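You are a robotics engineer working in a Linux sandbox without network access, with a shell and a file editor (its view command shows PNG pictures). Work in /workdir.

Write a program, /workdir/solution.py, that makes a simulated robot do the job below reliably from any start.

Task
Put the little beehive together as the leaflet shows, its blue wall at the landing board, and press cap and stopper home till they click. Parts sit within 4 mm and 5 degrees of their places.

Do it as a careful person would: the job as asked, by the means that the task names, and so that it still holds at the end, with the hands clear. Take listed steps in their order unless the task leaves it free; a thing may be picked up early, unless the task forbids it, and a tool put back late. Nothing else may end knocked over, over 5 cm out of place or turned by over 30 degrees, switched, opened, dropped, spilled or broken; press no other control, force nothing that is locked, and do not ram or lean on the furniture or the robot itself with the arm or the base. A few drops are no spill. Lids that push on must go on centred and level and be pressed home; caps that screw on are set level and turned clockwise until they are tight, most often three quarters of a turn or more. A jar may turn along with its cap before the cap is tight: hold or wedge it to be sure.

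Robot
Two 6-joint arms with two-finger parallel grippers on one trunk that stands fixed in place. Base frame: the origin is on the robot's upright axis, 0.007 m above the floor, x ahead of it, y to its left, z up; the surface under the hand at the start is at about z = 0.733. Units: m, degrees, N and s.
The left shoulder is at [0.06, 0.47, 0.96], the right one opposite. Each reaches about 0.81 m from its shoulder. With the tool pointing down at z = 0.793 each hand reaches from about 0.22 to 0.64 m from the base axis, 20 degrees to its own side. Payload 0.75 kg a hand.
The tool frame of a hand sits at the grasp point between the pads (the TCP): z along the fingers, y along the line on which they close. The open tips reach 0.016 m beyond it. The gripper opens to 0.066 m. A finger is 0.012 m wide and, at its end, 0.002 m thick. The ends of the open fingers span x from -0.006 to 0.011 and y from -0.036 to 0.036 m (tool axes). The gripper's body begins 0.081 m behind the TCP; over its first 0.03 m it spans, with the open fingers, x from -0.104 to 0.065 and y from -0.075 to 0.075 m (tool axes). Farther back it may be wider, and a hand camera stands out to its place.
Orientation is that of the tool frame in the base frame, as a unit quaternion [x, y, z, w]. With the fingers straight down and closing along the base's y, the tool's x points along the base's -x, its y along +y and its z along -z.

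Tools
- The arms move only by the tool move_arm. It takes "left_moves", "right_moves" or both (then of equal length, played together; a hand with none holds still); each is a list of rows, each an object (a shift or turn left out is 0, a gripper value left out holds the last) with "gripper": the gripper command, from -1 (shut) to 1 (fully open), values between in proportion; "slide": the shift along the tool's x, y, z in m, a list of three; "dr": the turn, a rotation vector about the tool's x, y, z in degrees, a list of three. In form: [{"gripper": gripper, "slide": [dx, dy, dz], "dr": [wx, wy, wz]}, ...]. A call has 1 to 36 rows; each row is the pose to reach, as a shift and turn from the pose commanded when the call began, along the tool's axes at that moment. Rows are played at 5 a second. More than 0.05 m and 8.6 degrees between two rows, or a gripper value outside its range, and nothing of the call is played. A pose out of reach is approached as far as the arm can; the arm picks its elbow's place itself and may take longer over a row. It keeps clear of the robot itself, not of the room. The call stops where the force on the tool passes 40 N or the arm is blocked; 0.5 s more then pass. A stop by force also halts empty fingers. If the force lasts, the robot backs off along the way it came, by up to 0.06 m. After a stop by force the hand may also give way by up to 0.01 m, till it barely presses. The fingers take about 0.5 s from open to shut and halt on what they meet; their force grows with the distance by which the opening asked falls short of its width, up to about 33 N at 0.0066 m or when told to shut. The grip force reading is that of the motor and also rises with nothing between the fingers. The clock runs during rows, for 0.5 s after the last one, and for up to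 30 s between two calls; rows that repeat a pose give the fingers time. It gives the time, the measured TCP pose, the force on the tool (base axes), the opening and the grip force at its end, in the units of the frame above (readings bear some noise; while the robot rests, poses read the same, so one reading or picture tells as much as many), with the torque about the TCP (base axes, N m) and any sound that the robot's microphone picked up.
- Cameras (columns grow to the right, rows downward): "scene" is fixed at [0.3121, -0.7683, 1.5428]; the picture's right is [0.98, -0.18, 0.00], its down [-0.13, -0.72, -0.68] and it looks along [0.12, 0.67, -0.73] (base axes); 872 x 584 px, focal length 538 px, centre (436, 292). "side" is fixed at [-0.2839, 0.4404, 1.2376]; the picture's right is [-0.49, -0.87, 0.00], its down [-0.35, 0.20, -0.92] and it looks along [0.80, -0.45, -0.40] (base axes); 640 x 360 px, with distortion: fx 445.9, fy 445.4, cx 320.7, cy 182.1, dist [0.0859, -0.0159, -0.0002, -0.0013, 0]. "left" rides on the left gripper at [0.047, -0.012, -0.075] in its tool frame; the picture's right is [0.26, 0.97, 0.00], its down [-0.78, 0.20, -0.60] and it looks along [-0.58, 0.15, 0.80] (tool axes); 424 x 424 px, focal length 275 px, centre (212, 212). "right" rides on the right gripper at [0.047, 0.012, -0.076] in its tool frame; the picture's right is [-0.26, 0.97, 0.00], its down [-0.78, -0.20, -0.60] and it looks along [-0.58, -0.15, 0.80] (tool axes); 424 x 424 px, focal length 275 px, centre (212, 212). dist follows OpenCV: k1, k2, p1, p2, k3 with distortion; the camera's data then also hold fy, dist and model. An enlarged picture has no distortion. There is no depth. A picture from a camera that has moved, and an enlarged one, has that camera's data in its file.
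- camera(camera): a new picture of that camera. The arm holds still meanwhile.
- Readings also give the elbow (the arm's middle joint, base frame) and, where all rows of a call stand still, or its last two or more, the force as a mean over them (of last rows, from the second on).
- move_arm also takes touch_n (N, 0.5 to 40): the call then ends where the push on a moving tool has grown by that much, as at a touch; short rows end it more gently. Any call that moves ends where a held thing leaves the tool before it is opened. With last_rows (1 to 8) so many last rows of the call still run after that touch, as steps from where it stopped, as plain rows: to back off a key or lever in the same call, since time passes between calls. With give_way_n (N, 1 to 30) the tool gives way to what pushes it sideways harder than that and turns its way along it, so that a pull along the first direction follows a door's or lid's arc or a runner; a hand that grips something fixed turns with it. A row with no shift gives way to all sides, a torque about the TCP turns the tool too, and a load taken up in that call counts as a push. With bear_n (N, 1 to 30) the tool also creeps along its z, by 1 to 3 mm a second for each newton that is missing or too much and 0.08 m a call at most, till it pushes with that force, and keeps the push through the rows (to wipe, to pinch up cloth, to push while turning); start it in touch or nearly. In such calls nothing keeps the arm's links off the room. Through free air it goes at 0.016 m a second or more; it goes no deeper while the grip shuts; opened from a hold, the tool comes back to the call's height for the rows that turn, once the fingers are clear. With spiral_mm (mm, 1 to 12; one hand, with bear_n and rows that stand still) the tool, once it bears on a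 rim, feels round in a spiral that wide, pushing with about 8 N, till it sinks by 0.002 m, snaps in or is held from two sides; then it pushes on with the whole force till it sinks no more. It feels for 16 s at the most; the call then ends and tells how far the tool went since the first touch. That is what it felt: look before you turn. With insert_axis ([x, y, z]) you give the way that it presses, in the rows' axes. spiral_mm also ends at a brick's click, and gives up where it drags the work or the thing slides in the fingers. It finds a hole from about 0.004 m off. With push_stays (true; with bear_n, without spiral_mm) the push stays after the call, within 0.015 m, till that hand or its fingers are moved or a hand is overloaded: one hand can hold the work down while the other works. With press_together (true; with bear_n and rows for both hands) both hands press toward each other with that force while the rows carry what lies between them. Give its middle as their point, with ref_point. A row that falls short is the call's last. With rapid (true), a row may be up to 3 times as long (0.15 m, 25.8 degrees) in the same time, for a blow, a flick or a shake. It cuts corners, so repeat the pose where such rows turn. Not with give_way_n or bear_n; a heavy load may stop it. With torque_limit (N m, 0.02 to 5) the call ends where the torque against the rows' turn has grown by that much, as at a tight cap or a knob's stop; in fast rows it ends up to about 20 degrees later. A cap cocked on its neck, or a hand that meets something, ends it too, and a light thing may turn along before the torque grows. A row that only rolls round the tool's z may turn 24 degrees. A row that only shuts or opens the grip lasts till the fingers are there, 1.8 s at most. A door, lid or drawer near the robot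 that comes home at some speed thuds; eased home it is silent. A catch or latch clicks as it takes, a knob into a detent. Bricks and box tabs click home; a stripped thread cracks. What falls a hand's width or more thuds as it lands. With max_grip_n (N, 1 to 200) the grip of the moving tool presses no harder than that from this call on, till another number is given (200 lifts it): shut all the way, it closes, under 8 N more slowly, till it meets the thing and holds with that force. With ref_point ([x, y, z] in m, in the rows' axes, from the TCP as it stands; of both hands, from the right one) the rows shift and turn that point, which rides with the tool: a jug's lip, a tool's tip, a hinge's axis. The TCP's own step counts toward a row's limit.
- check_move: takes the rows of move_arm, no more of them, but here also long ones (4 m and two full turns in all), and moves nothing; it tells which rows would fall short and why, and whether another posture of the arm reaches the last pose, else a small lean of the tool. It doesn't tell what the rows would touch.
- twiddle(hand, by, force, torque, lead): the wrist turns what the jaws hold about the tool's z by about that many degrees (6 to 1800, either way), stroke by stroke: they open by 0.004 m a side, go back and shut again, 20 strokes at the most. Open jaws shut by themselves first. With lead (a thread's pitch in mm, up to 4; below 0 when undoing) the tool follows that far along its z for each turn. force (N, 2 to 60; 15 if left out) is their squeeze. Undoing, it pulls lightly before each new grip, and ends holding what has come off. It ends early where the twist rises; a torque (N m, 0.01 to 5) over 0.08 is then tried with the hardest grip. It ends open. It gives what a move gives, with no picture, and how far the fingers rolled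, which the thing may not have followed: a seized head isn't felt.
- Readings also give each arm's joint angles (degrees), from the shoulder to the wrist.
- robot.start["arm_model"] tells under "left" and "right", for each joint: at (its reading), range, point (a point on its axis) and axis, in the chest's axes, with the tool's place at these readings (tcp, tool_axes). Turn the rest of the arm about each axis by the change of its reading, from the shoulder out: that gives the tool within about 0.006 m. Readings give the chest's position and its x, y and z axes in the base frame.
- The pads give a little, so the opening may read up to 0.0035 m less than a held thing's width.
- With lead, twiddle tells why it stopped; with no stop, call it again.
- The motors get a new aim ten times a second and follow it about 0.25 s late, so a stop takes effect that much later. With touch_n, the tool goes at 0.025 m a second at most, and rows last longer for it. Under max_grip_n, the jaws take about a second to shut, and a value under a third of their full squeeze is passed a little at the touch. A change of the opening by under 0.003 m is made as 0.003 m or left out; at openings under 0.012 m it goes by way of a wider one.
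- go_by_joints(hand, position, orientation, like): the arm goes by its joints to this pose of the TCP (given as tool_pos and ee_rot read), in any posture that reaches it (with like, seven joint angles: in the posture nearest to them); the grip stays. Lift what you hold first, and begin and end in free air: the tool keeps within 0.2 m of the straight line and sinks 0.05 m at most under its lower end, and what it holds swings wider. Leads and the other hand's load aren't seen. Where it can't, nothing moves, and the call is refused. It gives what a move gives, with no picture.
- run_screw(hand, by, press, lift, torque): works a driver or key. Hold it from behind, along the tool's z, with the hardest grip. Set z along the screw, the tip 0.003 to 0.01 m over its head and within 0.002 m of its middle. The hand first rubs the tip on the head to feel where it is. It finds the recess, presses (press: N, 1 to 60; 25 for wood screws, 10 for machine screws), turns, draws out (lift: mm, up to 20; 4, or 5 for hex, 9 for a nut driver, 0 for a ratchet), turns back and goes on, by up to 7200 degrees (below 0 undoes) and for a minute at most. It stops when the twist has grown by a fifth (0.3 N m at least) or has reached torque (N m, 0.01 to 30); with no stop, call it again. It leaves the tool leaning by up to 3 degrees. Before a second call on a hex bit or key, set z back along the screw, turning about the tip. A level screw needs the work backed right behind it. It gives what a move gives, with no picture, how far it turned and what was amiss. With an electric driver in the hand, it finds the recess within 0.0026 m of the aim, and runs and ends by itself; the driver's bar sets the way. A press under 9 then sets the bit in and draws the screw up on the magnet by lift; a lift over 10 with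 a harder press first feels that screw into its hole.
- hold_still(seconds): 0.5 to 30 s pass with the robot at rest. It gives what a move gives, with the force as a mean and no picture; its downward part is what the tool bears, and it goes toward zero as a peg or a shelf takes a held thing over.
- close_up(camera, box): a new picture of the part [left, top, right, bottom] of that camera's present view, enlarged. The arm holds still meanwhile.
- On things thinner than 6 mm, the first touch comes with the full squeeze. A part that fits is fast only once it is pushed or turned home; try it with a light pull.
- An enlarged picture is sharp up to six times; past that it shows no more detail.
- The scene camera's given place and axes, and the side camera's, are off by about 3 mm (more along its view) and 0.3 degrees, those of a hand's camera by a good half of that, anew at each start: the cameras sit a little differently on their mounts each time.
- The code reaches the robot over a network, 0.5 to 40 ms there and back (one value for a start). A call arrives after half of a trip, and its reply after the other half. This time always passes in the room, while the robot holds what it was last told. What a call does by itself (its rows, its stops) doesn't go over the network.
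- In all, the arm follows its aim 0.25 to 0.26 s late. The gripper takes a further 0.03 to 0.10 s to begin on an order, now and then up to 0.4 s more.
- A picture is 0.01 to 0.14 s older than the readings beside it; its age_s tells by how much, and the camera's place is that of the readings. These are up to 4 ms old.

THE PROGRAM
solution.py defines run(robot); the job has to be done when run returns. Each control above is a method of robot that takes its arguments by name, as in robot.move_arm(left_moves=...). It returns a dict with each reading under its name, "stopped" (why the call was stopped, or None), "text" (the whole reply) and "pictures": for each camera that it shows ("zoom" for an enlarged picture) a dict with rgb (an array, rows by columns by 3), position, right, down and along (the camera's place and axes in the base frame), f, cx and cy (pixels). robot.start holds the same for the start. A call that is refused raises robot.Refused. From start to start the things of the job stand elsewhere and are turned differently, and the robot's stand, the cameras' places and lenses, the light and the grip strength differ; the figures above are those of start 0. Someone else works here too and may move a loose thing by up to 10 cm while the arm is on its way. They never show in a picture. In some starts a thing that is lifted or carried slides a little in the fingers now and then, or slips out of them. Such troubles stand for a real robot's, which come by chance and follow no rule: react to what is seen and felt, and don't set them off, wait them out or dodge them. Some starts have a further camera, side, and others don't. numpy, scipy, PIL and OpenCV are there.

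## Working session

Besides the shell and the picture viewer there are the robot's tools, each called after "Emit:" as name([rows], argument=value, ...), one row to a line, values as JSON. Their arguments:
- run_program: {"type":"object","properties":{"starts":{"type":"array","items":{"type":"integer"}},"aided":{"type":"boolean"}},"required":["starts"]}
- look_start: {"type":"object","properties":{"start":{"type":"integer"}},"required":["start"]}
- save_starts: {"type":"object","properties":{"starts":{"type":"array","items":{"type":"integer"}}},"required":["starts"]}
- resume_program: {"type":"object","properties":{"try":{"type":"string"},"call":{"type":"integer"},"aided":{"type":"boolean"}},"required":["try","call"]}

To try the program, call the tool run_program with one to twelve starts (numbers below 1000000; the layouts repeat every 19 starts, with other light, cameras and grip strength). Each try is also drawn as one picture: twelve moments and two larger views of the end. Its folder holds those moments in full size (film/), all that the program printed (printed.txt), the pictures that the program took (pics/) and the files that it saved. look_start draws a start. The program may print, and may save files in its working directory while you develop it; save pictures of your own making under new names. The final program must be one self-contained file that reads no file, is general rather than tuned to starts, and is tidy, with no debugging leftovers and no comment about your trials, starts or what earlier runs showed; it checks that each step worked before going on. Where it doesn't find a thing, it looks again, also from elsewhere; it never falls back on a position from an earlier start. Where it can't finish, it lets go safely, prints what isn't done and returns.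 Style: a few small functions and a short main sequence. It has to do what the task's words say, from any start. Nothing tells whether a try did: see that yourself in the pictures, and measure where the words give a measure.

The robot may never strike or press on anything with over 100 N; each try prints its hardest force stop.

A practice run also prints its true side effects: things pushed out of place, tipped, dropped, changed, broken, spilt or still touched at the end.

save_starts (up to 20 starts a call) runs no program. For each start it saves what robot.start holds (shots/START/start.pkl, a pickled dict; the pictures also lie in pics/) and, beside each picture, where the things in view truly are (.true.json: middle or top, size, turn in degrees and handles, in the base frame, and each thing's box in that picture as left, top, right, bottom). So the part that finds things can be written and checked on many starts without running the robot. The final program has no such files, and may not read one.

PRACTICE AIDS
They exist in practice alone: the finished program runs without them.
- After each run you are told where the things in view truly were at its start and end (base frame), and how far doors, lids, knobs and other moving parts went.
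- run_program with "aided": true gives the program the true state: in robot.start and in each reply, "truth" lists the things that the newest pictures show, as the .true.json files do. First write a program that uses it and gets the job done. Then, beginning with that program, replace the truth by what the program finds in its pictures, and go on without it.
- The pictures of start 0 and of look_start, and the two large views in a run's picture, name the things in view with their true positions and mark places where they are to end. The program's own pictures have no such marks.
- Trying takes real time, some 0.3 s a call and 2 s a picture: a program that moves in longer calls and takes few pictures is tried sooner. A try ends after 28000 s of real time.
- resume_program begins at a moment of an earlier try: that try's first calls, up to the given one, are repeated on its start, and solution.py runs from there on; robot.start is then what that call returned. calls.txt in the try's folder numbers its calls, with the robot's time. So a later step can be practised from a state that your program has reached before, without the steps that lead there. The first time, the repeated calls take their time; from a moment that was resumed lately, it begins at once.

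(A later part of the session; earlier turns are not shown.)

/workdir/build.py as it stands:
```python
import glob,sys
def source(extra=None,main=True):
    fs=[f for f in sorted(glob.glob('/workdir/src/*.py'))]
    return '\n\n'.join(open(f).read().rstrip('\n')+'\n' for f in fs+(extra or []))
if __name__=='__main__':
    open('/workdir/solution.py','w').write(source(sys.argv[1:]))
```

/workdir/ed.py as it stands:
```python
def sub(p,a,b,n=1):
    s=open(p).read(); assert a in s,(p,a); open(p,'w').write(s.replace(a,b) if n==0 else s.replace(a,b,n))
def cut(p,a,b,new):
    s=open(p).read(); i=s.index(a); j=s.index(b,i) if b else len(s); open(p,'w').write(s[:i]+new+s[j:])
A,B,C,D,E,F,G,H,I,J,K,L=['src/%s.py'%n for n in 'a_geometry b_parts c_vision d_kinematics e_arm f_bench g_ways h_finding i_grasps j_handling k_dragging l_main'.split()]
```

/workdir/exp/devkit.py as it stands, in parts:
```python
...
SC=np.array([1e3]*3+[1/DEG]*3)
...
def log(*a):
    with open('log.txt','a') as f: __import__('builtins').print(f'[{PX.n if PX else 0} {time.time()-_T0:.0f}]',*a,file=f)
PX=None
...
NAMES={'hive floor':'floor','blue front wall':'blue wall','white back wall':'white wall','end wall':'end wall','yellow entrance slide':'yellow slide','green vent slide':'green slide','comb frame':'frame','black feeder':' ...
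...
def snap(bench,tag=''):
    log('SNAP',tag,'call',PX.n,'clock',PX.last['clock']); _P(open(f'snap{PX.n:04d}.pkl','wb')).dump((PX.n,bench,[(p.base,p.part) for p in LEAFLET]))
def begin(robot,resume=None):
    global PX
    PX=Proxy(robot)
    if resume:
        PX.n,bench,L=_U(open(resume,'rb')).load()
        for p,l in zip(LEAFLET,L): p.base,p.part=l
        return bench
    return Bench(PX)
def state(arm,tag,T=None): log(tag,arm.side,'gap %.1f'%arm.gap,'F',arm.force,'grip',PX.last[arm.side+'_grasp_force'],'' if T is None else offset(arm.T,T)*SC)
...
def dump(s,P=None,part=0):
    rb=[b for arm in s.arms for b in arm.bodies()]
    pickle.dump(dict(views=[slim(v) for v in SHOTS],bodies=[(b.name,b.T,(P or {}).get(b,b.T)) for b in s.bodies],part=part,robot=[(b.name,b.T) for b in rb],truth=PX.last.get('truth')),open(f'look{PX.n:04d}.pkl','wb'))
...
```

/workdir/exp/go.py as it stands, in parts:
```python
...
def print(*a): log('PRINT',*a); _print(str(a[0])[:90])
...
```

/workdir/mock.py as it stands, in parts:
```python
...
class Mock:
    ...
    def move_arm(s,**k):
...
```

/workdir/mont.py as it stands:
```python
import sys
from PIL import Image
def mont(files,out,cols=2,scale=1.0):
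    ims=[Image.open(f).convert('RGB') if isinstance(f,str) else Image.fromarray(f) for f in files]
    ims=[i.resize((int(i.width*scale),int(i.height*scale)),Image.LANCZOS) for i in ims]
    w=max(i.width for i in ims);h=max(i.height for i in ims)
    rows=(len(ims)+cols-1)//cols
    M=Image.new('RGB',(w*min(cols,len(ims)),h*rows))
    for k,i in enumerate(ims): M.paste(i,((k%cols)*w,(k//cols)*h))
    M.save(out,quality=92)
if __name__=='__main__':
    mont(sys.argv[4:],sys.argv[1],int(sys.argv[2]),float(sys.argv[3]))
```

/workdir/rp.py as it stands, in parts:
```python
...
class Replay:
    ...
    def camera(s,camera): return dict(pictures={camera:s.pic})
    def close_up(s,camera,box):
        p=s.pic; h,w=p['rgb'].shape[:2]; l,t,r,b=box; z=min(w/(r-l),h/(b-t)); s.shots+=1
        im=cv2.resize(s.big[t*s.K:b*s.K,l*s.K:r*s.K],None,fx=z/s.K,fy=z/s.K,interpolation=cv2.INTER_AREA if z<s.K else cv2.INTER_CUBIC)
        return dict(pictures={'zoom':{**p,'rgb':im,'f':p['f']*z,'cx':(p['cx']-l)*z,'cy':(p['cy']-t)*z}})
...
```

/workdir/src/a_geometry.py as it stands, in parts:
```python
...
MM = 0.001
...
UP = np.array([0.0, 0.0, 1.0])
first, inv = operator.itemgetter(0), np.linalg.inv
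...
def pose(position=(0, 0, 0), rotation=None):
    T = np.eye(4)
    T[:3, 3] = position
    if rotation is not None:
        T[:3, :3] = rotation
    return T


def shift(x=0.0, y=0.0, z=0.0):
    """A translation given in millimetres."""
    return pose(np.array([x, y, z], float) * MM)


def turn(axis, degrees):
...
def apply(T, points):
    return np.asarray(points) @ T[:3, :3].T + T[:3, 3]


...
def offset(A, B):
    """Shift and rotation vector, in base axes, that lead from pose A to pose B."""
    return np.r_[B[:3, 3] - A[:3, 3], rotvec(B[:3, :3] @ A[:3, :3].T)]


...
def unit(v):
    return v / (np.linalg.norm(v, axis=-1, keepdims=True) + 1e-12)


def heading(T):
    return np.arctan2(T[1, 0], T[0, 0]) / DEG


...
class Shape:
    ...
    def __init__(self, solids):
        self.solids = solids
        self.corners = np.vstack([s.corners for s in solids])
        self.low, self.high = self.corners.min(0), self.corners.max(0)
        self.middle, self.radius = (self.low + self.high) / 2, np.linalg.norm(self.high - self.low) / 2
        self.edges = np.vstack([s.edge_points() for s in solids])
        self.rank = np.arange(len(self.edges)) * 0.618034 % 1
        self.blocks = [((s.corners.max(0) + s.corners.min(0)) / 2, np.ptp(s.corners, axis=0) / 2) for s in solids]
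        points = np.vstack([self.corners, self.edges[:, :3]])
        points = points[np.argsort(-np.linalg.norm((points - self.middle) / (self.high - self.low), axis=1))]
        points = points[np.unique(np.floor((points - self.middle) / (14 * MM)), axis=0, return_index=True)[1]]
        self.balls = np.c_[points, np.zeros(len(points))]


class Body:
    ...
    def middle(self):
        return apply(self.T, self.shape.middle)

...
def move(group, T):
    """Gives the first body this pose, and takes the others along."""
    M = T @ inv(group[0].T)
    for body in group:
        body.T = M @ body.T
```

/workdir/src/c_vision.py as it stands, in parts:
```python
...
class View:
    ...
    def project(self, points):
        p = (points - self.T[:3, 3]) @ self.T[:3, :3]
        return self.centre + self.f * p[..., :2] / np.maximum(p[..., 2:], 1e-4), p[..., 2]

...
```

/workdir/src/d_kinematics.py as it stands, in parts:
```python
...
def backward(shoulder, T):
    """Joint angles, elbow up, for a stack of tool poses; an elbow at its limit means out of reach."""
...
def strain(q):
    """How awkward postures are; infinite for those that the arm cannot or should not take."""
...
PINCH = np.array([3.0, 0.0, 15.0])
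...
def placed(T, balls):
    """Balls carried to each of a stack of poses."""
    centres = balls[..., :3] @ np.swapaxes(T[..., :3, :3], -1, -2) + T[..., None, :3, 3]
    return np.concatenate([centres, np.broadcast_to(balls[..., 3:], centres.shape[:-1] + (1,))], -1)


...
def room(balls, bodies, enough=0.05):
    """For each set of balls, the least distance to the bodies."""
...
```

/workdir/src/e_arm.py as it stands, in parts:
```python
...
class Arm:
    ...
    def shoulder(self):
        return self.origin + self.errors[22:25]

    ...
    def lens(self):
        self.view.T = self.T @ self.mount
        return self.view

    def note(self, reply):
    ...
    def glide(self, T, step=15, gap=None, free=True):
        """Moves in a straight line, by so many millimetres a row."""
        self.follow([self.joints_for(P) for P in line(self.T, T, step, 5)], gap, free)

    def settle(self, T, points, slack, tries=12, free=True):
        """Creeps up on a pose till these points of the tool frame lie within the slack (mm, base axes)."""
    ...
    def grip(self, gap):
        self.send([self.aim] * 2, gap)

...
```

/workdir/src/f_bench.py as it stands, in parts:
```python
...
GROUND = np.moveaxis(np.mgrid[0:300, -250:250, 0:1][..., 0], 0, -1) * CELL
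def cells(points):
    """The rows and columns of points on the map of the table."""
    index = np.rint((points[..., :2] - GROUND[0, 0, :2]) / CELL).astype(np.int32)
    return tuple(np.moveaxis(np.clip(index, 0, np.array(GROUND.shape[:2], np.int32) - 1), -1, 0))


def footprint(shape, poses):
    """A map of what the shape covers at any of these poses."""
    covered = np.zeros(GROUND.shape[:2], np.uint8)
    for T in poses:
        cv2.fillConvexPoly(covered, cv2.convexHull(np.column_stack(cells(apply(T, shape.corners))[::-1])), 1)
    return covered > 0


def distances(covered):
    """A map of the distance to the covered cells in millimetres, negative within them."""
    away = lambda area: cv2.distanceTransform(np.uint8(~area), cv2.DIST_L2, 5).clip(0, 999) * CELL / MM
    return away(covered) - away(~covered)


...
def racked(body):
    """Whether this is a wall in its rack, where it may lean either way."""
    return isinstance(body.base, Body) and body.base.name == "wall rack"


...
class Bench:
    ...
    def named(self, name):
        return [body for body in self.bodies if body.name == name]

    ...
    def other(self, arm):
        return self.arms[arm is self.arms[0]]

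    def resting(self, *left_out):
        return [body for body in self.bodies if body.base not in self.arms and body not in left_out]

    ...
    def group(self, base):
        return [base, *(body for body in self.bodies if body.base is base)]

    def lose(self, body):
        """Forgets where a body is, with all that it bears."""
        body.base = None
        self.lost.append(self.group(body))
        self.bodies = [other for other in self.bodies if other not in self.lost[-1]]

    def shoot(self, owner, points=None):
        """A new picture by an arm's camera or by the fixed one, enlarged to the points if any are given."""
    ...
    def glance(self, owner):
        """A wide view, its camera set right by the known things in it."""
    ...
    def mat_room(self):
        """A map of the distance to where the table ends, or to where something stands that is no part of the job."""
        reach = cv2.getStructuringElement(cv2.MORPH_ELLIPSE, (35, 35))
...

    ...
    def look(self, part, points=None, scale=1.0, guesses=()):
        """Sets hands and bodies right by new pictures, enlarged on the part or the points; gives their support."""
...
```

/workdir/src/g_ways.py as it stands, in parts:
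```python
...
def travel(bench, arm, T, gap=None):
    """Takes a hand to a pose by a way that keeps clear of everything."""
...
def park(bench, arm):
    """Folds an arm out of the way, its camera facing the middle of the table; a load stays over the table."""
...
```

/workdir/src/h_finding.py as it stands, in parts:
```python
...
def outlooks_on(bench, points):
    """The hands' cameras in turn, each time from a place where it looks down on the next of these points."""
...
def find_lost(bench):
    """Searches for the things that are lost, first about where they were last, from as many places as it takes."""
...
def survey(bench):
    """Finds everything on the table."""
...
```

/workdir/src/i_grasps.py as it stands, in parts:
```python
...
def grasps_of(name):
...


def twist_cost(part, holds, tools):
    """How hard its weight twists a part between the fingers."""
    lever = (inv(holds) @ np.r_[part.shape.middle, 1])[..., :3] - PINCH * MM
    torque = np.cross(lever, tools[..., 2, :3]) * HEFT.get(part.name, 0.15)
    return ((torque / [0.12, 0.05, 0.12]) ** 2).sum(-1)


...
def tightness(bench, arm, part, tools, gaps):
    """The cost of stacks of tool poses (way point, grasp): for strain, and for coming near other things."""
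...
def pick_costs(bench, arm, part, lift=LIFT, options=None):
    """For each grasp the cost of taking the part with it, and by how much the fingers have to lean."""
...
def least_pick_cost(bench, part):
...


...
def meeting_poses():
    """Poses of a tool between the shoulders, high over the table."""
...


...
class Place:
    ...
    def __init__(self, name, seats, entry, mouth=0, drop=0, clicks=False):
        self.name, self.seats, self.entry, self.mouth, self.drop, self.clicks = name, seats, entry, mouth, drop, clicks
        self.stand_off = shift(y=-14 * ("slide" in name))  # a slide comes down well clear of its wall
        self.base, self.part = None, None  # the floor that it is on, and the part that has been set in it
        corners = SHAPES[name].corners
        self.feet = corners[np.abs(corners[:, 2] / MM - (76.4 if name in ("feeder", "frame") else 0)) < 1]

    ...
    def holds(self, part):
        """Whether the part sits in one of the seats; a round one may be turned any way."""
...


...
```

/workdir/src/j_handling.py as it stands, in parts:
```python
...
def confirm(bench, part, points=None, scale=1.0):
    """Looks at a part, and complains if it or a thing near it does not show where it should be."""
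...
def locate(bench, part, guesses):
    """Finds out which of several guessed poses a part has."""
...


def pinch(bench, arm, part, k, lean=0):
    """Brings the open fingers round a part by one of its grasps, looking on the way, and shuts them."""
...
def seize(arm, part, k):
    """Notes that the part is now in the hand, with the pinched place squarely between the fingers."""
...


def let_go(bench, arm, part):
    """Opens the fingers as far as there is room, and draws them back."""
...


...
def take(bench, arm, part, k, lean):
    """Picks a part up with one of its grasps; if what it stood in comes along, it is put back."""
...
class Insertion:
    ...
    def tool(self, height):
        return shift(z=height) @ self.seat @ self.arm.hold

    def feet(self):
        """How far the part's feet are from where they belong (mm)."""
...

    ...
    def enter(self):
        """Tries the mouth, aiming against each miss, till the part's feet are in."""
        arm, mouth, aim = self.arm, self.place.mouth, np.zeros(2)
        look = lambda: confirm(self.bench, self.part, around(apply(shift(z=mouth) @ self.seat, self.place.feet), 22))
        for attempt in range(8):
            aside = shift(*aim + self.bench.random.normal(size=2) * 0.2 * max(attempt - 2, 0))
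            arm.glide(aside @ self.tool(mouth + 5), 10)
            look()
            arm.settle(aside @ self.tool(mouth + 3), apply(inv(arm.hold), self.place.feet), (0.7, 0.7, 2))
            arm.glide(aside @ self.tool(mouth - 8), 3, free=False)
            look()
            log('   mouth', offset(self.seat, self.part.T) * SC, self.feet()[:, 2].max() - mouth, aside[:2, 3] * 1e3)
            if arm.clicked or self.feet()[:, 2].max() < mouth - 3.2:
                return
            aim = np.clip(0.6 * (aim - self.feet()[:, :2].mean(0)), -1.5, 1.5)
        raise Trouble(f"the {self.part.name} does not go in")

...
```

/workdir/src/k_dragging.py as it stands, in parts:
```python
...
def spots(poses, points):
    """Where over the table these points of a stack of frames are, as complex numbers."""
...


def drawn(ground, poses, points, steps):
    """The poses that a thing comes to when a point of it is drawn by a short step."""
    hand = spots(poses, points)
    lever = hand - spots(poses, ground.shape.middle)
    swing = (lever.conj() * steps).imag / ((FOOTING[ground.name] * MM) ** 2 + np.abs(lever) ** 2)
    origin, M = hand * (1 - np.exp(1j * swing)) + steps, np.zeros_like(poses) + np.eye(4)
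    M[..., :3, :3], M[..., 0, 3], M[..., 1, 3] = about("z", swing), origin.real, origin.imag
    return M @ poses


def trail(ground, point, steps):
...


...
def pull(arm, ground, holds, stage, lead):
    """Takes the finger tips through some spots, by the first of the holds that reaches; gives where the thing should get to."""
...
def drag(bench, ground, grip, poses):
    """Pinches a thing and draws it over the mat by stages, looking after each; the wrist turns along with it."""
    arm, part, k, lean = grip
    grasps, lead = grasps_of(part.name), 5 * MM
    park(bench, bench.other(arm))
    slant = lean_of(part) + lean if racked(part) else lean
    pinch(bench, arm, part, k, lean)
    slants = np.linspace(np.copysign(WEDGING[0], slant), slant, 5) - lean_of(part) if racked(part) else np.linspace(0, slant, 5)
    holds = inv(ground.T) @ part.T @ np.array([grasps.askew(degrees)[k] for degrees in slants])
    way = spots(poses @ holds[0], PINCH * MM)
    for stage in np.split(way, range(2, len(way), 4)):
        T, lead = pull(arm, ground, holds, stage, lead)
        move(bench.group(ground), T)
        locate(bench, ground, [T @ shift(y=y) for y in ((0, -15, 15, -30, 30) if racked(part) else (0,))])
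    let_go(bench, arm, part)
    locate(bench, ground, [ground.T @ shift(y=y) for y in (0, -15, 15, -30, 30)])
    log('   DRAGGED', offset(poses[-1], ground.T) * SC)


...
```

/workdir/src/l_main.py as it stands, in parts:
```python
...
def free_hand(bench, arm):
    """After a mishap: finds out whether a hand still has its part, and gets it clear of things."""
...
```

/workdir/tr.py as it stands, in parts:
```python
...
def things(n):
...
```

```bash
cd /workdir && cp -r src old/src_ctx8a && cat > /tmp/e.py <<'E'
from ed import *
sub(A,"""        points = np.vstack([self.corners, self.edges[:, :3]])
""","""        self.centre = np.average([middle for middle, _ in self.blocks], 0, [half.prod() for _, half in self.blocks])
        points = np.vstack([self.corners, self.edges[:, :3]])
""")
sub(K,"lever = hand - spots(poses, ground.shape.middle)","lever = hand - spots(poses, ground.shape.centre)")
sub(K,"""    way = spots(poses @ holds[0], PINCH * MM)
    for stage in np.split(way, range(2, len(way), 4)):
        T, lead = pull(arm, ground, holds, stage, lead)
        move(bench.group(ground), T)
        locate(bench, ground, [T @ shift(y=y) for y in ((0, -15, 15, -30, 30) if racked(part) else (0,))])
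    let_go(bench, arm, part)
    locate(bench, ground, [ground.T @ shift(y=y) for y in (0, -15, 15, -30, 30)])
""","""    handle = apply(holds[0], PINCH * MM)
    slips = ([shift(y=y) for y in (0, -15, 15, -30, 30)] if racked(part)
             else [pose(handle) @ turn("z", yaw) @ pose(-handle) for yaw in (0, -4, 4)])
    for done, stage in enumerate(np.split(spots(poses, handle), range(2, len(poses), 4))):
        ahead = np.array([ground.T, *trail(ground, handle, np.diff([spots(ground.T, handle), *stage]))])
        spare = room(placed(ahead, ground.shape.balls), bench.resting(*bench.group(ground)), 7 * MM)
        if done and spare.min() < spare[0] - 3 * MM:
            break
        T, lead = pull(arm, ground, holds, stage, lead)
        locate(bench, ground, [T @ slip for slip in slips])
    let_go(bench, arm, part)
    locate(bench, ground, [ground.T @ slip for slip in slips])
""")
sub(I,"""        self.stand_off = shift(y=-14 * ("slide" in name))  # a slide comes down well clear of its wall
""","""        slide = "slide" in name  # a slide comes down well clear of its wall, and then with its foot along it
        self.stand_off, self.lean = shift(y=-14 * slide), shift(y=0.6 * slide) @ turn("x", 1.5 * slide)
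""")
sub(I,"lever = (inv(holds) @ np.r_[part.shape.middle, 1])","lever = (inv(holds) @ np.r_[part.shape.centre, 1])")
sub(J,"return shift(z=height) @ self.seat @ self.arm.hold","return shift(z=height) @ self.seat @ self.place.lean @ self.arm.hold")
sub(J,"if arm.clicked or self.feet()[:, 2].max() < mouth - 3.2:","if arm.clicked or self.feet()[:, 2].max() < mouth - 3.2 and np.abs(self.feet()[:, :2]).max() < 4:")
E
PYTHONPATH=$PYTHONPATH:/workdir python3 /tmp/e.py; cat exp/sk.py | head -40; cat lb.py sb.py; cat mock2.py; python3 - <<'E'
import sys; sys.path.append('/workdir')
from tr import things
for n in range(19):
    t=things(n); print(n, [ (x['name'][:9],[round(c*1e3) for c in x['centre'][:2]]) for x in t if x['name'] in('end wall','sugar slab','hive floor')])
E
```

```text
RES='/workdir/runs/017_start9/snap0784.pkl'
ONLY=range(14,17)
def run(robot):
    bench=begin(robot,RES) if RES else prepare(robot)
    fl=bench.named('floor')[0]
    for i,place in enumerate(LEAFLET):
        place.base=fl
        if i not in ONLY: continue
        for attempt in range(3):
            try:
                if attempt: take_stock(bench)
                part=max([b for b in bench.named(place.name) if b.base is not fl],key=lambda b:b.T[0,3]+(b.base in bench.arms))
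                within_reach(bench,place,part)
                arm=fetch(bench,part,place); snap(bench,'fetched '+place.name)
                set_in(bench,arm,place); snap(bench,f'done {i} '+place.name); break
            except Trouble as e:
                log('TROUBLE',e); snap(bench,'trouble')
                if 'reach' in str(e): break
                if 'floor' not in str(e): return
"""offline bench of a layout"""
from dev import *
from mock import Mock
LAY=pickle.load(open('/workdir/v/lay.pkl','rb'))
def bench_of(n):
    r=Mock(n,globals()); bench=Bench(r); B=truebodies(things(n),True); bench.bodies=B
    bench.table.T=shift(z=bench.named('floor')[0].T[2,3]/MM)
    for k,T in LAY[n].items(): B.append(Body(k,SHAPES[k],T))
    for b in B:
        if 'wall' in b.name and b.name!='wall rack': b.base=bench.named('wall rack')[0]
        if b.name in('frame','slab','feeder') and b.T[2,3]>bench.table.T[2,3]+0.003 and bench.named('frame rack'): b.base=bench.named('frame rack')[0]
    return bench
"""offline bench from the offline survey"""
from tm import *
from rp import Replay
def bench_sv(n):
    r=Replay(n); m=Mock(n,globals()); m.start=r.start; m.st={k:v for k,v in m.start.items() if k!='pictures'}
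    m.aim={h:pose(m.st[h+'_tool_pos'],Rotation.from_quat(m.st[h+'_ee_rot']).as_matrix()) for h in('left','right')}
    bench=Bench(m); B,bench.mat,bench.table.T,L,E=pickle.load(open(f'/workdir/v/sv{n}.pkl','rb'))
    r.goto(bench,0); bench.lens=View(r.pic); bench.lens.T=L
    bench.bodies=[Body(k,SHAPES[k],T) for k,T,_ in B]
    for b,(_,_,k) in zip(bench.bodies,B): b.base=None if k is None else bench.bodies[k]
    for a,e in zip(bench.arms,E): a.errors=e
    for b in bench.bodies: bench.mat|=footprint(b.shape,[b.T])
    return bench
def tmap(bench,n,extra=()):
    im=topmap(bench,n,extra); x,y=np.mgrid[0.95:0.1:-1/S,0.65:-0.95:-1/S]; off=(bench.mat_room()<0)[cells(np.dstack([x,y]))]
    im[off]=im[off]//2; return im
if __name__=='__main__':
    os.remove('v/a.jpg'); mont([tmap(bench_sv(int(n)),n) for n in sys.argv[1:]],'v/a.jpg',3,1)
"""mock run from an offline survey: python3 mock2.py N"""
import sys,os,pickle,numpy as np
import sb
from mock import Mock
n=int(sys.argv[1]); src=sb.bench_sv(n)
G={'__name__':'sol'}; exec(compile(open('solution.py').read(),'solution.py','exec'),G)
r=src.robot; d=f'/tmp/mock{n}'; os.makedirs(d,exist_ok=True); os.chdir(d); os.system('rm -f *')
G['fit']=lambda v,b,*a,**k:{x:(0.5,200) for x in b}
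def survey(bench):
    bench.bodies=[G['Body'](b.name,G['SHAPES'][b.name],b.T) for b in src.bodies]; bench.mat=src.mat; bench.table.T=src.table.T
    for b,s in zip(bench.bodies,src.bodies): b.base=s.base and bench.bodies[src.bodies.index(s.base)]
G['survey']=survey
_p=G['pinch']
def p(b,arm,part,k,lean=0): r.width[arm.side]=(G['grasps_of'](part.name).width[k]-0.7)/1e3; return _p(b,arm,part,k,lean)
G['pinch']=p
_b=G['bear_down']
def bd(arm,limit): _b(arm,limit); arm.clicked=limit>30
G['bear_down']=bd
G['run'](r)
0 [('hive floo', [588, -32]), ('end wall', [539, 260]), ('end wall', [497, 255]), ('sugar sla', [373, 155])]
1 [('hive floo', [597, 237]), ('end wall', [526, 496]), ('end wall', [487, 482]), ('sugar sla', [377, 320])]
2 [('hive floo', [547, -325]), ('end wall', [587, -25]), ('end wall', [545, -26]), ('sugar sla', [388, -38])]
3 [('hive floo', [564, -85]), ('end wall', [609, 186]), ('end wall', [568, 190]), ('sugar sla', [427, 110])]
4 [('hive floo', [507, -66]), ('end wall', [511, 196]), ('end wall', [470, 187]), ('sugar sla', [341, 128])]
5 [('hive floo', [608, -164]), ('end wall', [626, 133]), ('end wall', [589, 153]), ('sugar sla', [412, 48])]
6 [('hive floo', [581, -172]), ('end wall', [610, 119]), ('end wall', [574, 141]), ('sugar sla', [397, 73])]
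7 [('hive floo', [607, -83]), ('end wall', [558, 172]), ('end wall', [517, 166]), ('sugar sla', [425, 127])]
8 [('hive floo', [627, -104]), ('end wall', [613, 186]), ('end wall', [571, 188]), ('sugar sla', [395, 35])]
9 [('hive floo', [520, -213]), ('end wall', [578, 38]), ('end wall', [538, 52]), ('sugar sla', [380, -23])]
10 [('hive floo', [581, -206]), ('end wall', [587, 109]), ('end wall', [545, 116]), ('sugar sla', [439, 40])]
11 [('hive floo', [594, -90]), ('end wall', [728, 146]), ('end wall', [692, 169]), ('sugar sla', [539, 141])]
12 [('hive floo', [581, -120]), ('end wall', [588, 168]), ('end wall', [548, 156]), ('sugar sla', [368, 57])]
13 [('hive floo', [605, -50]), ('end wall', [517, 233]), ('end wall', [475, 228]), ('sugar sla', [382, 84])]
14 [('hive floo', [691, -150]), ('end wall', [686, 138]), ('end wall', [644, 137]), ('sugar sla', [506, 72])]
15 [('hive floo', [597, -163]), ('end wall', [653, 120]), ('end wall', [616, 140]), ('sugar sla', [460, 36])]
16 [('hive floo', [646, -142]), ('end wall', [596, 166]), ('end wall', [554, 163]), ('sugar sla', [418, 86])]
17 [('hive floo', [569, -62]), ('end wall', [539, 258]), ('end wall', [498, 270]), ('sugar sla', [351, 165])]
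18 [('hive floo', [621, -67]), ('end wall', [582, 251]), ('end wall', [542, 236]), ('sugar sla', [418, 135])]
```

```bash
cd /workdir && cat > exp/corner.py <<'E'
def tr_(name): return [(t['centre'],t['yaw'],t['tilt']) for t in PX.last.get('truth',[]) if NAMES.get(t['name'])==name]
def topple(bench,arm,part):
    c,l=pick_costs(bench,arm,part); c=c+3*(1+(part.T@grasps_of(part.name).T)[:,2,2]); take(bench,arm,part,c.argmin(),l[c.argmin()])
    taken=np.any([footprint(b.shape,[b.T]) for b in bench.resting()],0)
    spare=np.minimum(distances(taken),bench.mat_room()); d=np.linalg.norm(GROUND[...,:2]-arm.shoulder[:2],axis=2)
    spare[(d>0.48)|(d<0.3)]=0; spot=GROUND[np.unravel_index(spare.argmax(),spare.shape)]; log('spot',spot*1e3,spare.max())
    ax='x' if 'wall' in part.name else 'y'
    opts=[pose(spot)@bench.table.T@turn('z',y)@shift(*np.cross(UP,np.eye(3)['xy'.index(ax)])*45)@shift(z=8)@turn(ax,25)@arm.hold for y in range(0,360,15)]
    T=min(opts,key=lambda T:strain(backward(arm.shoulder,T)))
    travel(bench,arm,shift(z=20)@T); arm.glide(T); arm.held=None; arm.grip(66); arm.glide(arm.T@shift(z=-70)); bench.lose(part); park(bench,arm); find_lost(bench)
    log('found',part.middle*1e3,heading(part.T),part.T[2,:3],tr_(part.name))
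def corner(bench,arm,part,depth,force,lift):
    ax=0 if 'wall' in part.name else 1
    opts=[]
    for s,z in itertools.product((-1,1),(0,1)):
        c=np.zeros(3); c[ax]=s*part.shape.high[ax]; c[2]=z*part.shape.high[2]
        inw=np.zeros(3); inw[ax]=-s; inw[2]=1-2*z; inw=unit(inw)
        p=apply(part.T,c+inw*depth*MM); p[2]=bench.table.T[2,3]+3*MM; d=part.T[:3,:3]@inw
        for f in (-1,1):
            x=unit(f*d*[1,1,0]); T=pose(p,np.array([x,np.cross(-UP,x),-UP]).T)@shift(*-PINCH)
            opts.append((tightness(bench,arm,part,np.array([[shift(z=6)@T]]),np.array([66.]))[0],T))
    T=min(opts,key=first)[1]; G=inv(part.T)@T
    travel(bench,arm,shift(z=40)@T,66); confirm(bench,part,scale=3); T=part.T@G
    arm.settle(shift(z=15)@T,[PINCH*MM],1.5,3); arm.glide(T,5); arm.settle(T,[PINCH*MM],1.2,3)
    P=part.T
    for k in range(3):
        arm.note(PX.move_arm(**{arm.side+'_moves':[{'gripper':-1}]*4,'max_grip_n':force})); state(arm,'shut %d'%force)
    bench.look(part,scale=4); log('shifted',offset(P,part.T)*SC)
    if arm.gap>5:
        for k in range(lift):
            try: arm.glide(shift(z=20)@arm.T,7,free=False)
            except Trouble as e: log(e); break
            state(arm,'lift %d'%k); bench.shoot(bench); log(tr_(part.name))
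        if arm.gap>5:
            try: arm.glide(T,7,free=False)
            except Trouble as e: log(e)
    arm.note(PX.move_arm(**{arm.side+'_moves':[{'gripper':1}]*3,'max_grip_n':200})); arm.glide(shift(z=50)@arm.T)
    bench.lose(part); park(bench,arm); find_lost(bench)
def run(robot):
    bench=begin(robot); survey(bench); arm=bench.arms[0]; snap(bench)
    try:
        for name in ('end wall','slab'):
            part=min(bench.named(name),key=lambda b:b.middle[0]); topple(bench,arm,part); snap(bench)
            corner(bench,arm,part,14,200,3)
            corner(bench,arm,part,14,6,3)
        snap(bench)
    except Exception: log('CRASH',traceback.format_exc())
E
python3 build.py exp/devkit.py exp/corner.py
```

```text
(no output)
```

Emit:
run_program(starts=[4,9], aided=true)

```text
start 4: the program ran to its end; ended at 275 s after 265 calls; force stops 0; side effects: none; picture: runs/032_start4/film.png
truly, at the start (base frame, m): hive floor middle [0.507, -0.066, 0.8], turned -86.0 degrees; blue front wall middle [0.556, 0.206, 0.791], turned -78.0 degrees; white back wall middle [0.605, 0.217, 0.791], turned -78.0 degrees; end wall middle [0.511, 0.196, 0.791], turned -78.0 degrees; end wall middle [0.47, 0.187, 0.791], turned -78.0 degrees; yellow entrance slide middle [0.401, -0.143, 0.735], turned 97.0 degrees; green vent slide middle [0.327, -0.23, 0.735], turned 148.0 degrees; comb frame middle [0.325, 0.352, 0.781], turned -86.0 degrees; comb frame middle [0.329, 0.308, 0.781], turned -86.0 degrees; comb frame middle [0.332, 0.264, 0.781], turned -86.0 degrees; comb frame middle [0.335, 0.22, 0.781], turned -86.0 degrees; black feeder middle [0.338, 0.173, 0.781], turned -86.0 degrees; sugar slab middle [0.341, 0.128, 0.776],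 turned -86.0 degrees; crown board middle [0.356, -0.412, 0.744], turned -90.0 degrees; queen cage middle [0.663, -0.129, 0.767], turned 139.0 degrees; hive roof middle [0.589, -0.434, 0.766], turned 169.0 degrees
truly, at the end (base frame, m): hive floor middle [0.507, -0.066, 0.8], turned -86.0 degrees; blue front wall middle [0.556, 0.206, 0.791], turned -78.0 degrees; white back wall middle [0.605, 0.217, 0.791], turned -78.0 degrees; end wall middle [0.511, 0.196, 0.791], turned -78.0 degrees; end wall middle [0.468, 0.48, 0.737], turned 17.0 degrees; yellow entrance slide middle [0.401, -0.143, 0.735], turned 97.0 degrees; green vent slide middle [0.327, -0.23, 0.735], turned 148.0 degrees; comb frame middle [0.325, 0.352, 0.781], turned -86.0 degrees; comb frame middle [0.329, 0.308, 0.781], turned -86.0 degrees; comb frame middle [0.332, 0.264, 0.781], turned -86.0 degrees; comb frame middle [0.335, 0.22, 0.781], turned -86.0 degrees; black feeder middle [0.338, 0.173, 0.781], turned -86.0 degrees; sugar slab middle [0.29, 0.483, 0.74], turned -53.0 degrees; crown board middle [0.356, -0.412, 0.744], turned -90.0 degrees; queen cage middle [0.663, -0.129, 0.767], turned 139.0 degrees; hive roof middle [0.589, -0.434, 0.766], turned 169.0 degrees

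start 9: the program ran to its end; ended at 245 s after 260 calls; force stops 0; side effects: none; picture: runs/032_start9/film.png
truly, at the start (base frame, m): hive floor middle [0.52, -0.213, 0.805], turned -109.0 degrees; blue front wall middle [0.621, 0.023, 0.796], turned -109.0 degrees; white back wall middle [0.669, 0.007, 0.796], turned -109.0 degrees; end wall middle [0.578, 0.038, 0.796], turned -109.0 degrees; end wall middle [0.538, 0.052, 0.796], turned -109.0 degrees; yellow entrance slide middle [0.381, -0.17, 0.74], turned -24.0 degrees; green vent slide middle [0.353, -0.349, 0.74], turned 48.0 degrees; comb frame middle [0.423, 0.198, 0.786], turned -101.0 degrees; comb frame middle [0.415, 0.155, 0.786], turned -101.0 degrees; comb frame middle [0.406, 0.112, 0.786], turned -101.0 degrees; comb frame middle [0.398, 0.069, 0.786], turned -101.0 degrees; black feeder middle [0.665, 0.212, 0.78], turned 108.0 degrees; sugar slab middle [0.38, -0.023, 0.781], turned -101.0 degrees; crown board middle [0.284, -0.443, 0.749], turned -102.0 degrees; queen cage middle [0.25, -0.168, 0.772], turned 6.0 degrees; hive roof middle [0.501, -0.495, 0.771], turned -100.0 degrees
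truly, at the end (base frame, m): hive floor middle [0.52, -0.213, 0.805], turned -109.0 degrees; blue front wall middle [0.621, 0.023, 0.796], turned -109.0 degrees; white back wall middle [0.669, 0.007, 0.796], turned -109.0 degrees; end wall middle [0.578, 0.038, 0.796], turned -109.0 degrees; end wall middle [0.473, 0.397, 0.742], turned -169.0 degrees; yellow entrance slide middle [0.381, -0.17, 0.74], turned -24.0 degrees; green vent slide middle [0.353, -0.349, 0.74], turned 48.0 degrees; comb frame middle [0.421, 0.201, 0.786], turned -102.0 degrees; comb frame middle [0.414, 0.157, 0.786], turned -102.0 degrees; comb frame middle [0.405, 0.114, 0.786], turned -102.0 degrees; comb frame middle [0.396, 0.071, 0.786], turned -102.0 degrees; black feeder middle [0.665, 0.212, 0.78], turned 108.0 degrees; sugar slab middle [0.472, 0.303, 0.745], turned -55.0 degrees; crown board middle [0.284, -0.443, 0.749], turned -102.0 degrees; queen cage middle [0.25, -0.168, 0.772], turned 6.0 degrees; hive roof middle [0.501, -0.495, 0.771], turned -100.0 degrees
```

```bash
cd /workdir; for s in 4 9; do echo == $s; grep -v "\] find\|\] glance\|\] look\|\] settle\|move_arm \[\]" runs/032_start$s/log.txt | cut -c1-170; done
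```

```text
== 4
[87 83] SNAP  call 87 clock 57.9
[87 83] PINCH left end wall lean 0 at [ 0.  0. 90.] z [ 0.  0. -1.] y [0. 1. 0.] 10.0 q [-34.5  37.2  75.6  -0.   67.2  43.2]
[102 93] SEIZE left gap 9.0
[111 100] spot [516. 456.   0.] 148.0
[124 122] found [511.8 457.8 737.6] 15.968274513632831 [0. 1. 0.] [([0.511, 0.196, 0.791], -78.0, 0), ([0.507, 0.46, 0.737], 16.0, 90)]
[124 122] SNAP  call 124 clock 95.1
[132 127] shut 200 left gap 0.0 F [-3.6  0.9  1.7] grip 26.1 
[133 128] shut 200 left gap 0.0 F [-3.5 -0.8  1.2] grip 25.9 
[134 128] shut 200 left gap 0.0 F [-3.7  0.2  2.1] grip 26.3 
[138 130] shifted [-21.3  10.6  -0.3  -0.   -0.    0.3]
[158 157] shut 6 left gap 0.0 F [-0.9 -0.4  1. ] grip 0.0 
[159 157] shut 6 left gap 0.0 F [-0.3  0.2  0.6] grip 0.0 
[160 158] shut 6 left gap 0.0 F [-1.3  0.1  0.9] grip 0.2 
[162 159] shifted [-18.1   8.4   0.4  -0.    0.    0.3]
[172 173] PINCH left slab lean 0 at [ 0.   0.  67.5] z [ 0.  0. -1.] y [-1.  0.  0.] 15.2 q [-49.9  30.2  93.9   0.   55.9 -53.8]
[184 183] SEIZE left gap 14.2
[193 189] spot [356. 444.   0.] 65.51319
[210 214] found [336.9 468.6 739.8] 164.2896733089055 [-1.  0.  0.] [([0.332, 0.469, 0.74], -60.0, 90)]
[210 214] SNAP  call 210 clock 205.3
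[220 221] shut 200 left gap 0.0 F [0.9 0.7 0.4] grip 26.3 
[221 221] shut 200 left gap 0.0 F [ 0.6 -1.3  1.8] grip 25.6 
[222 222] shut 200 left gap 0.0 F [ 1.2 -0.2  0.7] grip 25.3 
[226 224] shifted [-21.8   5.8  -0.    0.8  -0.3  -2.1]
[250 252] shut 6 left gap 0.0 F [ 0.7 -0.3 -0.9] grip 0.0 
[251 252] shut 6 left gap 0.0 F [ 2.   0.1 -0.1] grip 0.0 
[252 253] shut 6 left gap 0.0 F [ 1.2  0.6 -0.4] grip 0.1 
[256 255] shifted [-22.1   7.8   1.4  -0.6  -1.    0.2]
[265 268] SNAP  call 265 clock 273.1
== 9
[80 76] SNAP  call 80 clock 53.8
[80 76] PINCH left end wall lean 6 at [ 0.   0.5 90.1] z [ 0.5  0.1 -0.9] y [ 0.  -1.  -0.1] 10.0 q [-31.7  59.4  38.7 -29.6  71.6 -93.7]
[96 89] SEIZE left gap 9.3
[105 96] spot [532. 340.   0.] 141.45117
[118 115] found [534.9 337.9 741.1] 12.71367974467794 [0. 1. 0.] [([0.578, 0.038, 0.796], -109.0, 0), ([0.522, 0.341, 0.742], -167.0, 90)]
[118 115] SNAP  call 118 clock 91.6
[130 123] shut 200 left gap 0.0 F [ 8.5 -3.2  2.1] grip 23.2 
[131 124] shut 200 left gap 0.0 F [ 8.2 -3.7  2.8] grip 23.8 
[132 124] shut 200 left gap 0.0 F [ 7.6 -3.1  3. ] grip 23.3 
[136 126] shifted [-26.1  15.1   0.   -0.   -0.   -0.3]
[157 150] shut 6 left gap 0.0 F [ 5.7 -0.7 -4.6] grip 25.9 
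[158 150] shut 6 left gap 0.0 F [ 5.5 -1.7 -4. ] grip 25.4 
[159 151] shut 6 left gap 0.0 F [ 6.7 -2.7 -4.8] grip 25.8 
[163 153] shifted [-19.7  11.5   0.2  -0.   -0.1   1.2]
[173 167] PINCH left slab lean 0 at [ 0.   0.  67.5] z [ 0.   0.3 -1. ] y [-1.  0.  0.] 15.2 q [-60.9  48.8  58.9  12.8  63.  -54.4]
[186 176] SEIZE left gap 14.4
[195 184] spot [500. 256.   0.] 51.1504
[209 202] found [492.6 274.2 742.9] 107.29855911118919 [ 1.  0. -0.] [([0.481, 0.276, 0.745], 104.0, 90)]
[209 202] SNAP  call 209 clock 187.6
[219 208] shut 200 left gap 0.0 F [ 5.  -3.  -4.1] grip 25.8 
[220 209] shut 200 left gap 0.0 F [ 5.6 -2.9 -3.7] grip 25.8 
[221 210] shut 200 left gap 0.0 F [ 4.9 -3.1 -4.7] grip 25.9 
[225 212] shifted [11.7 20.5  0.3  0.  -0.  -0.4]
[246 234] shut 6 left gap 0.0 F [-4.   0.7  3.3] grip 19.9 
[247 235] shut 6 left gap 0.0 F [-4.4  0.8  3.2] grip 20.0 
[248 236] shut 6 left gap 0.0 F [-1.4 -1.2  3.4] grip 19.2 
[252 237] shifted [-21.4   5.5  -0.1   0.4   0.2  -1.3]
[260 249] SNAP  call 260 clock 244.0
```

```bash
cd /workdir; cat rp.py dev.py t7.py; ls exp; cat exp/sv*.py 2>/dev/null | head -40
```

```text
"""offline replay of survey data"""
from dev import *
import dev,os
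G=dev.__dict__; LAY=pickle.load(open('/workdir/v/lay.pkl','rb'))
dec=lambda p:{**p,'rgb':cv2.imdecode(p['rgb'],1)}
class Replay:
    def __init__(s,n):
        s.start,s.D=pickle.load(open(glob.glob(f'/workdir/runs/*_start{95+n}/data.pkl')[0],'rb')); s.start['pictures']={k:dec(p) for k,p in s.start['pictures'].items()}; s.n=n; s.shots=0
    def goto(s,bench,k):
        d=s.D[k]; s.k=k
        for a in bench.arms: a.note(d['reading'])
        s.pic=p=dec(d['pic']); s.K=K=4 if d['side']=='scene' else 3; s.big=cv2.resize(p['rgb'],None,fx=K,fy=K,interpolation=cv2.INTER_CUBIC)
        for t in map(dec,d['tiles']):
            a=p['f']*K/t['f']; M=np.array([[a,0,p['cx']*K-.5-a*(t['cx']-.5)],[0,a,p['cy']*K-.5-a*(t['cy']-.5)]])
            cv2.warpAffine(t['rgb'],M,s.big.shape[1::-1],s.big,cv2.INTER_LINEAR,cv2.BORDER_TRANSPARENT)
        return {'scene':bench,'left':bench.arms[0],'right':bench.arms[1]}[d['side']]
    def camera(s,camera): return dict(pictures={camera:s.pic})
    def close_up(s,camera,box):
        p=s.pic; h,w=p['rgb'].shape[:2]; l,t,r,b=box; z=min(w/(r-l),h/(b-t)); s.shots+=1
        im=cv2.resize(s.big[t*s.K:b*s.K,l*s.K:r*s.K],None,fx=z/s.K,fy=z/s.K,interpolation=cv2.INTER_AREA if z<s.K else cv2.INTER_CUBIC)
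        return dict(pictures={'zoom':{**p,'rgb':im,'f':p['f']*z,'cx':(p['cx']-l)*z,'cy':(p['cy']-t)*z}})
    def truth(s):
        B={b.name:b for b in truebodies(s.start['truth'],True)}
        for k,T in LAY[s.n].items(): B[k]=Body(k,SHAPES[k],T)
        return B
def outl(bench):
    for k in range(1,7): yield bench.robot.goto(bench,k)
G['outlooks']=outl
if 't7' in sys.argv[0]: G['park']=lambda b,a:b.robot.goto(b,0)
SYM={'roof':2,'feeder':2,'holder':2,'cage':0,'stopper':0,'cap':0}
def err(b,t):
    k=SYM.get(b.name,1); d=np.linalg.norm(b.middle-t.middle)/MM
    return d,(np.arccos(np.clip(b.T[:3,2]@t.T[:3,2],-1,1))/DEG if k==0 else min(apart(b.T@turn('z',360*j/k),t.T)[1] for j in range(k)))
import glob,json,pickle,time,sys
for _f in sorted(glob.glob('/workdir/src/*.py')): exec(compile(open(_f).read(),_f,'exec'))
from PIL import Image
from mont import mont
from tr import things
np.set_printoptions(precision=2,suppress=True,linewidth=200)
def loadpic(f):
    f=f.replace('.png','');p=json.load(open(f+'.json'));p['rgb']=np.array(Image.open(f+'.png').convert('RGB'));return p
def overlay(view,bodies,others=(),k=1,spacing=3):
    im=cv2.resize(view.rgb,None,fx=k,fy=k,interpolation=cv2.INTER_CUBIC)
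    px=visible_edges(view,bodies,others,spacing)[1]
    for p in (px+0.5)*k-0.5: cv2.circle(im,(int(p[0]*16),int(p[1]*16)),8,(255,0,255),-1,cv2.LINE_AA,4)
    return im
def rectify(view,T,axes,level,ur,vr,s=8,grid=5,gain=1.0):
    """plane picture: axes like 'xy' (u right, v up), third coordinate = level (mm)"""
    i,j=['xyz'.index(a) for a in axes];k=3-i-j
    u=np.arange(ur[0],ur[1],1/s);v=np.arange(vr[1],vr[0],-1/s)
    P=np.zeros((len(v),len(u),3));P[...,i]=u[None];P[...,j]=v[:,None];P[...,k]=level
    px=view.project(apply(T,P*MM))[0].astype(np.float32)
    im=cv2.remap(view.rgb,px,None,cv2.INTER_CUBIC); im=np.clip(im*gain,0,255).astype(np.uint8)
    for a in range(int(np.ceil(ur[0]/grid))*grid,int(ur[1]),grid):
        x=int(round((a-ur[0])*s))
        for b in range(int(np.ceil(vr[0]/grid))*grid,int(vr[1]),grid):
            y=int(round((vr[1]-b)*s)); cv2.drawMarker(im,(x,y),(0,255,255),cv2.MARKER_CROSS,5 if a%(2*grid)==0 and b%(2*grid)==0 else 2)
            if b%(2*grid)==0: cv2.putText(im,str(b),(0,y+4),0,0.4,(255,255,255),1)
        if a%(2*grid)==0: cv2.putText(im,str(a),(x-9,10),0,0.4,(255,255,255),1)
    return im
def truepose(t,shape):
    T=pose(t['centre'])@turn('z',t['yaw'])@pose(-shape.middle); return T
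NAMES={'hive floor':'floor','blue front wall':'blue wall','white back wall':'white wall','end wall':'end wall','yellow entrance slide':'yellow slide','green vent slide':'green slide','comb frame':'frame','black feeder':'feeder','sugar slab':'slab','crown board':'crown board','queen cage':'cage','hive roof':'roof'}
SC=np.array([1e3]*3+[1/DEG]*3)
def truebodies(TT,slides=False):
    B=[]
    for t in TT:
        n=NAMES[t['name']]
        if 'slide' in n:
            if slides: B.append(Body(n,SHAPES[n],pose(t['centre'])@turn('z',t['yaw'])@turn('x',-90 if t['tilt']==90 else t['tilt'])@pose(-SHAPES[n].middle)))
            continue
        B.append(Body(n,SHAPES[n],truepose(t,SHAPES[n])))
        if n=='blue wall': B.append(Body('wall rack',SHAPES['wall rack'],B[-1].T@shift(z=-6)))
        if n=='slab': B.append(Body('frame rack',SHAPES['frame rack'],B[-1].T@shift(z=-6)))
    return B
"""offline survey"""
from rp import *
_g=Search.go_on; Body.merit=0; Body.k=0
def g(s,*a): r=_g(s,*a); s.body.merit=s.merit; s.body.k+=1; return r
Search.go_on=g
for n in map(int,sys.argv[1:]):
    if not glob.glob(f'runs/*_start{95+n}/data.pkl'): continue
    r=Replay(n); bench=Bench(r); TR=r.truth(); t=time.time()
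    survey(bench); o=[]; fl=bench.named('floor')[0]
    d=np.mean([bench.named(k)[0].middle-TR[k].middle for k in('floor','roof','crown board','frame rack')],0)
    for b in TR.values(): b.T=pose(d)@b.T
    for b in bench.bodies:
        if not b.merit: continue
        e=err(b,TR[b.name]) if b.name not in('cap','stopper','holder') else (0,0)
        o.append('%s %d'%(b.name[:3]+'*'*bool(b.base)+str(b.k)*(b.k>2),100*b.merit)+(' (%.0fmm %.0fd)'%e if e[0]>4 or e[1]>3 else ''))
    print(n,'%.0fs'%(time.time()-t),r.shots,np.int32(d/MM),*[np.int32((a.shoulder-a.origin-d)/MM) for a in bench.arms],'|'.join(o),[g[0].name for g in bench.lost])
    pickle.dump(([(b.name,b.T,b.base and bench.bodies.index(b.base)) for b in bench.bodies],bench.mat,bench.table.T,bench.lens.T,[a.errors for a in bench.arms]),open(f'v/sv{n}.pkl','wb'))
col2.py
collect.py
corner.py
devkit.py
drag.py
fric.py
go.py
obl.py
obl2.py
rk.py
show.py
sing.py
sk.py
sv.py
def run(robot):
    bench=begin(robot)
    try: survey(bench)
    except Trouble as e: log('TROUBLE',e)
    bench.glance(bench); snap(bench,'survey')
```

```bash
cd /workdir && cat > exp/drops.py <<'E'
enc=lambda p:{**p,'rgb':cv2.imencode('.png',np.asarray(p['rgb']))[1]}
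def record(bench,owner,spot):
    if owner is not bench: bench.glance(owner)
    r=PX.camera(camera=owner.side); p=r['pictures'][owner.side]; lens=owner.lens
    half=lens.size/2*(0.3 if owner is bench else 0.6); m=np.clip(lens.project(spot)[0],half,lens.size-half)
    z=PX.close_up(camera=owner.side,box=[int(round(v)) for v in (*(m-half),*(m+half))])['pictures']['zoom']
    return dict(side=owner.side,pic=enc(p),tiles=[enc(z)],reading={k:v for k,v in PX.last.items() if k!='pictures'},errors=[a.errors.copy() for a in bench.arms],truth=r.get('truth'))
def drop(bench,names,far,rng):
    cands=[b for b in bench.bodies if b.name in names and least_pick_cost(bench,b)<12]
    if not cands: return
    part=cands[rng.integers(len(cands))]; confirm(bench,part,scale=3)
    picks={a:pick_costs(bench,a,part) for a in bench.arms}; arm=min(bench.arms,key=lambda a:picks[a][0].min()); c,l=picks[arm]; k=(c+rng.random(len(c))*1.5).argmin()
    park(bench,bench.other(arm))
    if far:
        take(bench,arm,part,k,l[k]); M=meeting_poses(); M=M[M[:,0,3]>0.4]; c=strain(backward(arm.shoulder,M))+twist_cost(part,arm.hold,M)+rng.random(len(M))*2+10*(M[:,2,3]-1)
        c+=np.interp(bench.mat_room()[cells(M@inv(arm.hold)@np.r_[part.shape.middle,1])],(0,80),(5,0))
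        travel(bench,arm,M[c.argmin()])
    else:
        pinch(bench,arm,part,k,l[k]); seize(arm,part,k); h=rng.uniform(45,110); arm.glide(shift(*rng.normal(size=2)*0,25)@arm.T,6,free=False); arm.glide(shift(*rng.normal(size=2)*4,h-25)@arm.T,6,free=False)
    arm.held=None; arm.grip(arm.gap+8); bench.lose(part); arm.glide(shift(z=40)@arm.T); park(bench,arm)
    spot=part.middle*[1,1,0]+bench.table.T[:3,3]; n=PX.n; snap(bench,'DROP %s %s'%(part.name,far))
    D=[record(bench,bench,spot)]
    for o in outlooks_on(bench,[spot+rng.normal(size=3)*[s,s,0] for s in (0,0.06,0.08,0.08)]): D.append(record(bench,o,spot))
    pickle.dump(D,open(f'drop{n:04d}.pkl','wb'))
def run(robot):
    bench=begin(robot); survey(bench); rng=np.random.default_rng(int(abs(robot.start['left_tool_pos'][0])*1e4))
    for names,far in ((('end wall','blue wall','white wall'),rng.random()<0.3),(('frame','feeder','slab'),rng.random()<0.3),(('yellow slide','green slide','cage','cap','stopper','crown board'),True)):
        try: drop(bench,names,far,rng)
        except Trouble as e:
            log('TROUBLE',e)
            try:
                for arm in bench.arms: free_hand(bench,arm)
            except Trouble: return
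        except Exception: log('CRASH',traceback.format_exc()); return
E
python3 build.py exp/devkit.py exp/drops.py
```

```text
(no output)
```

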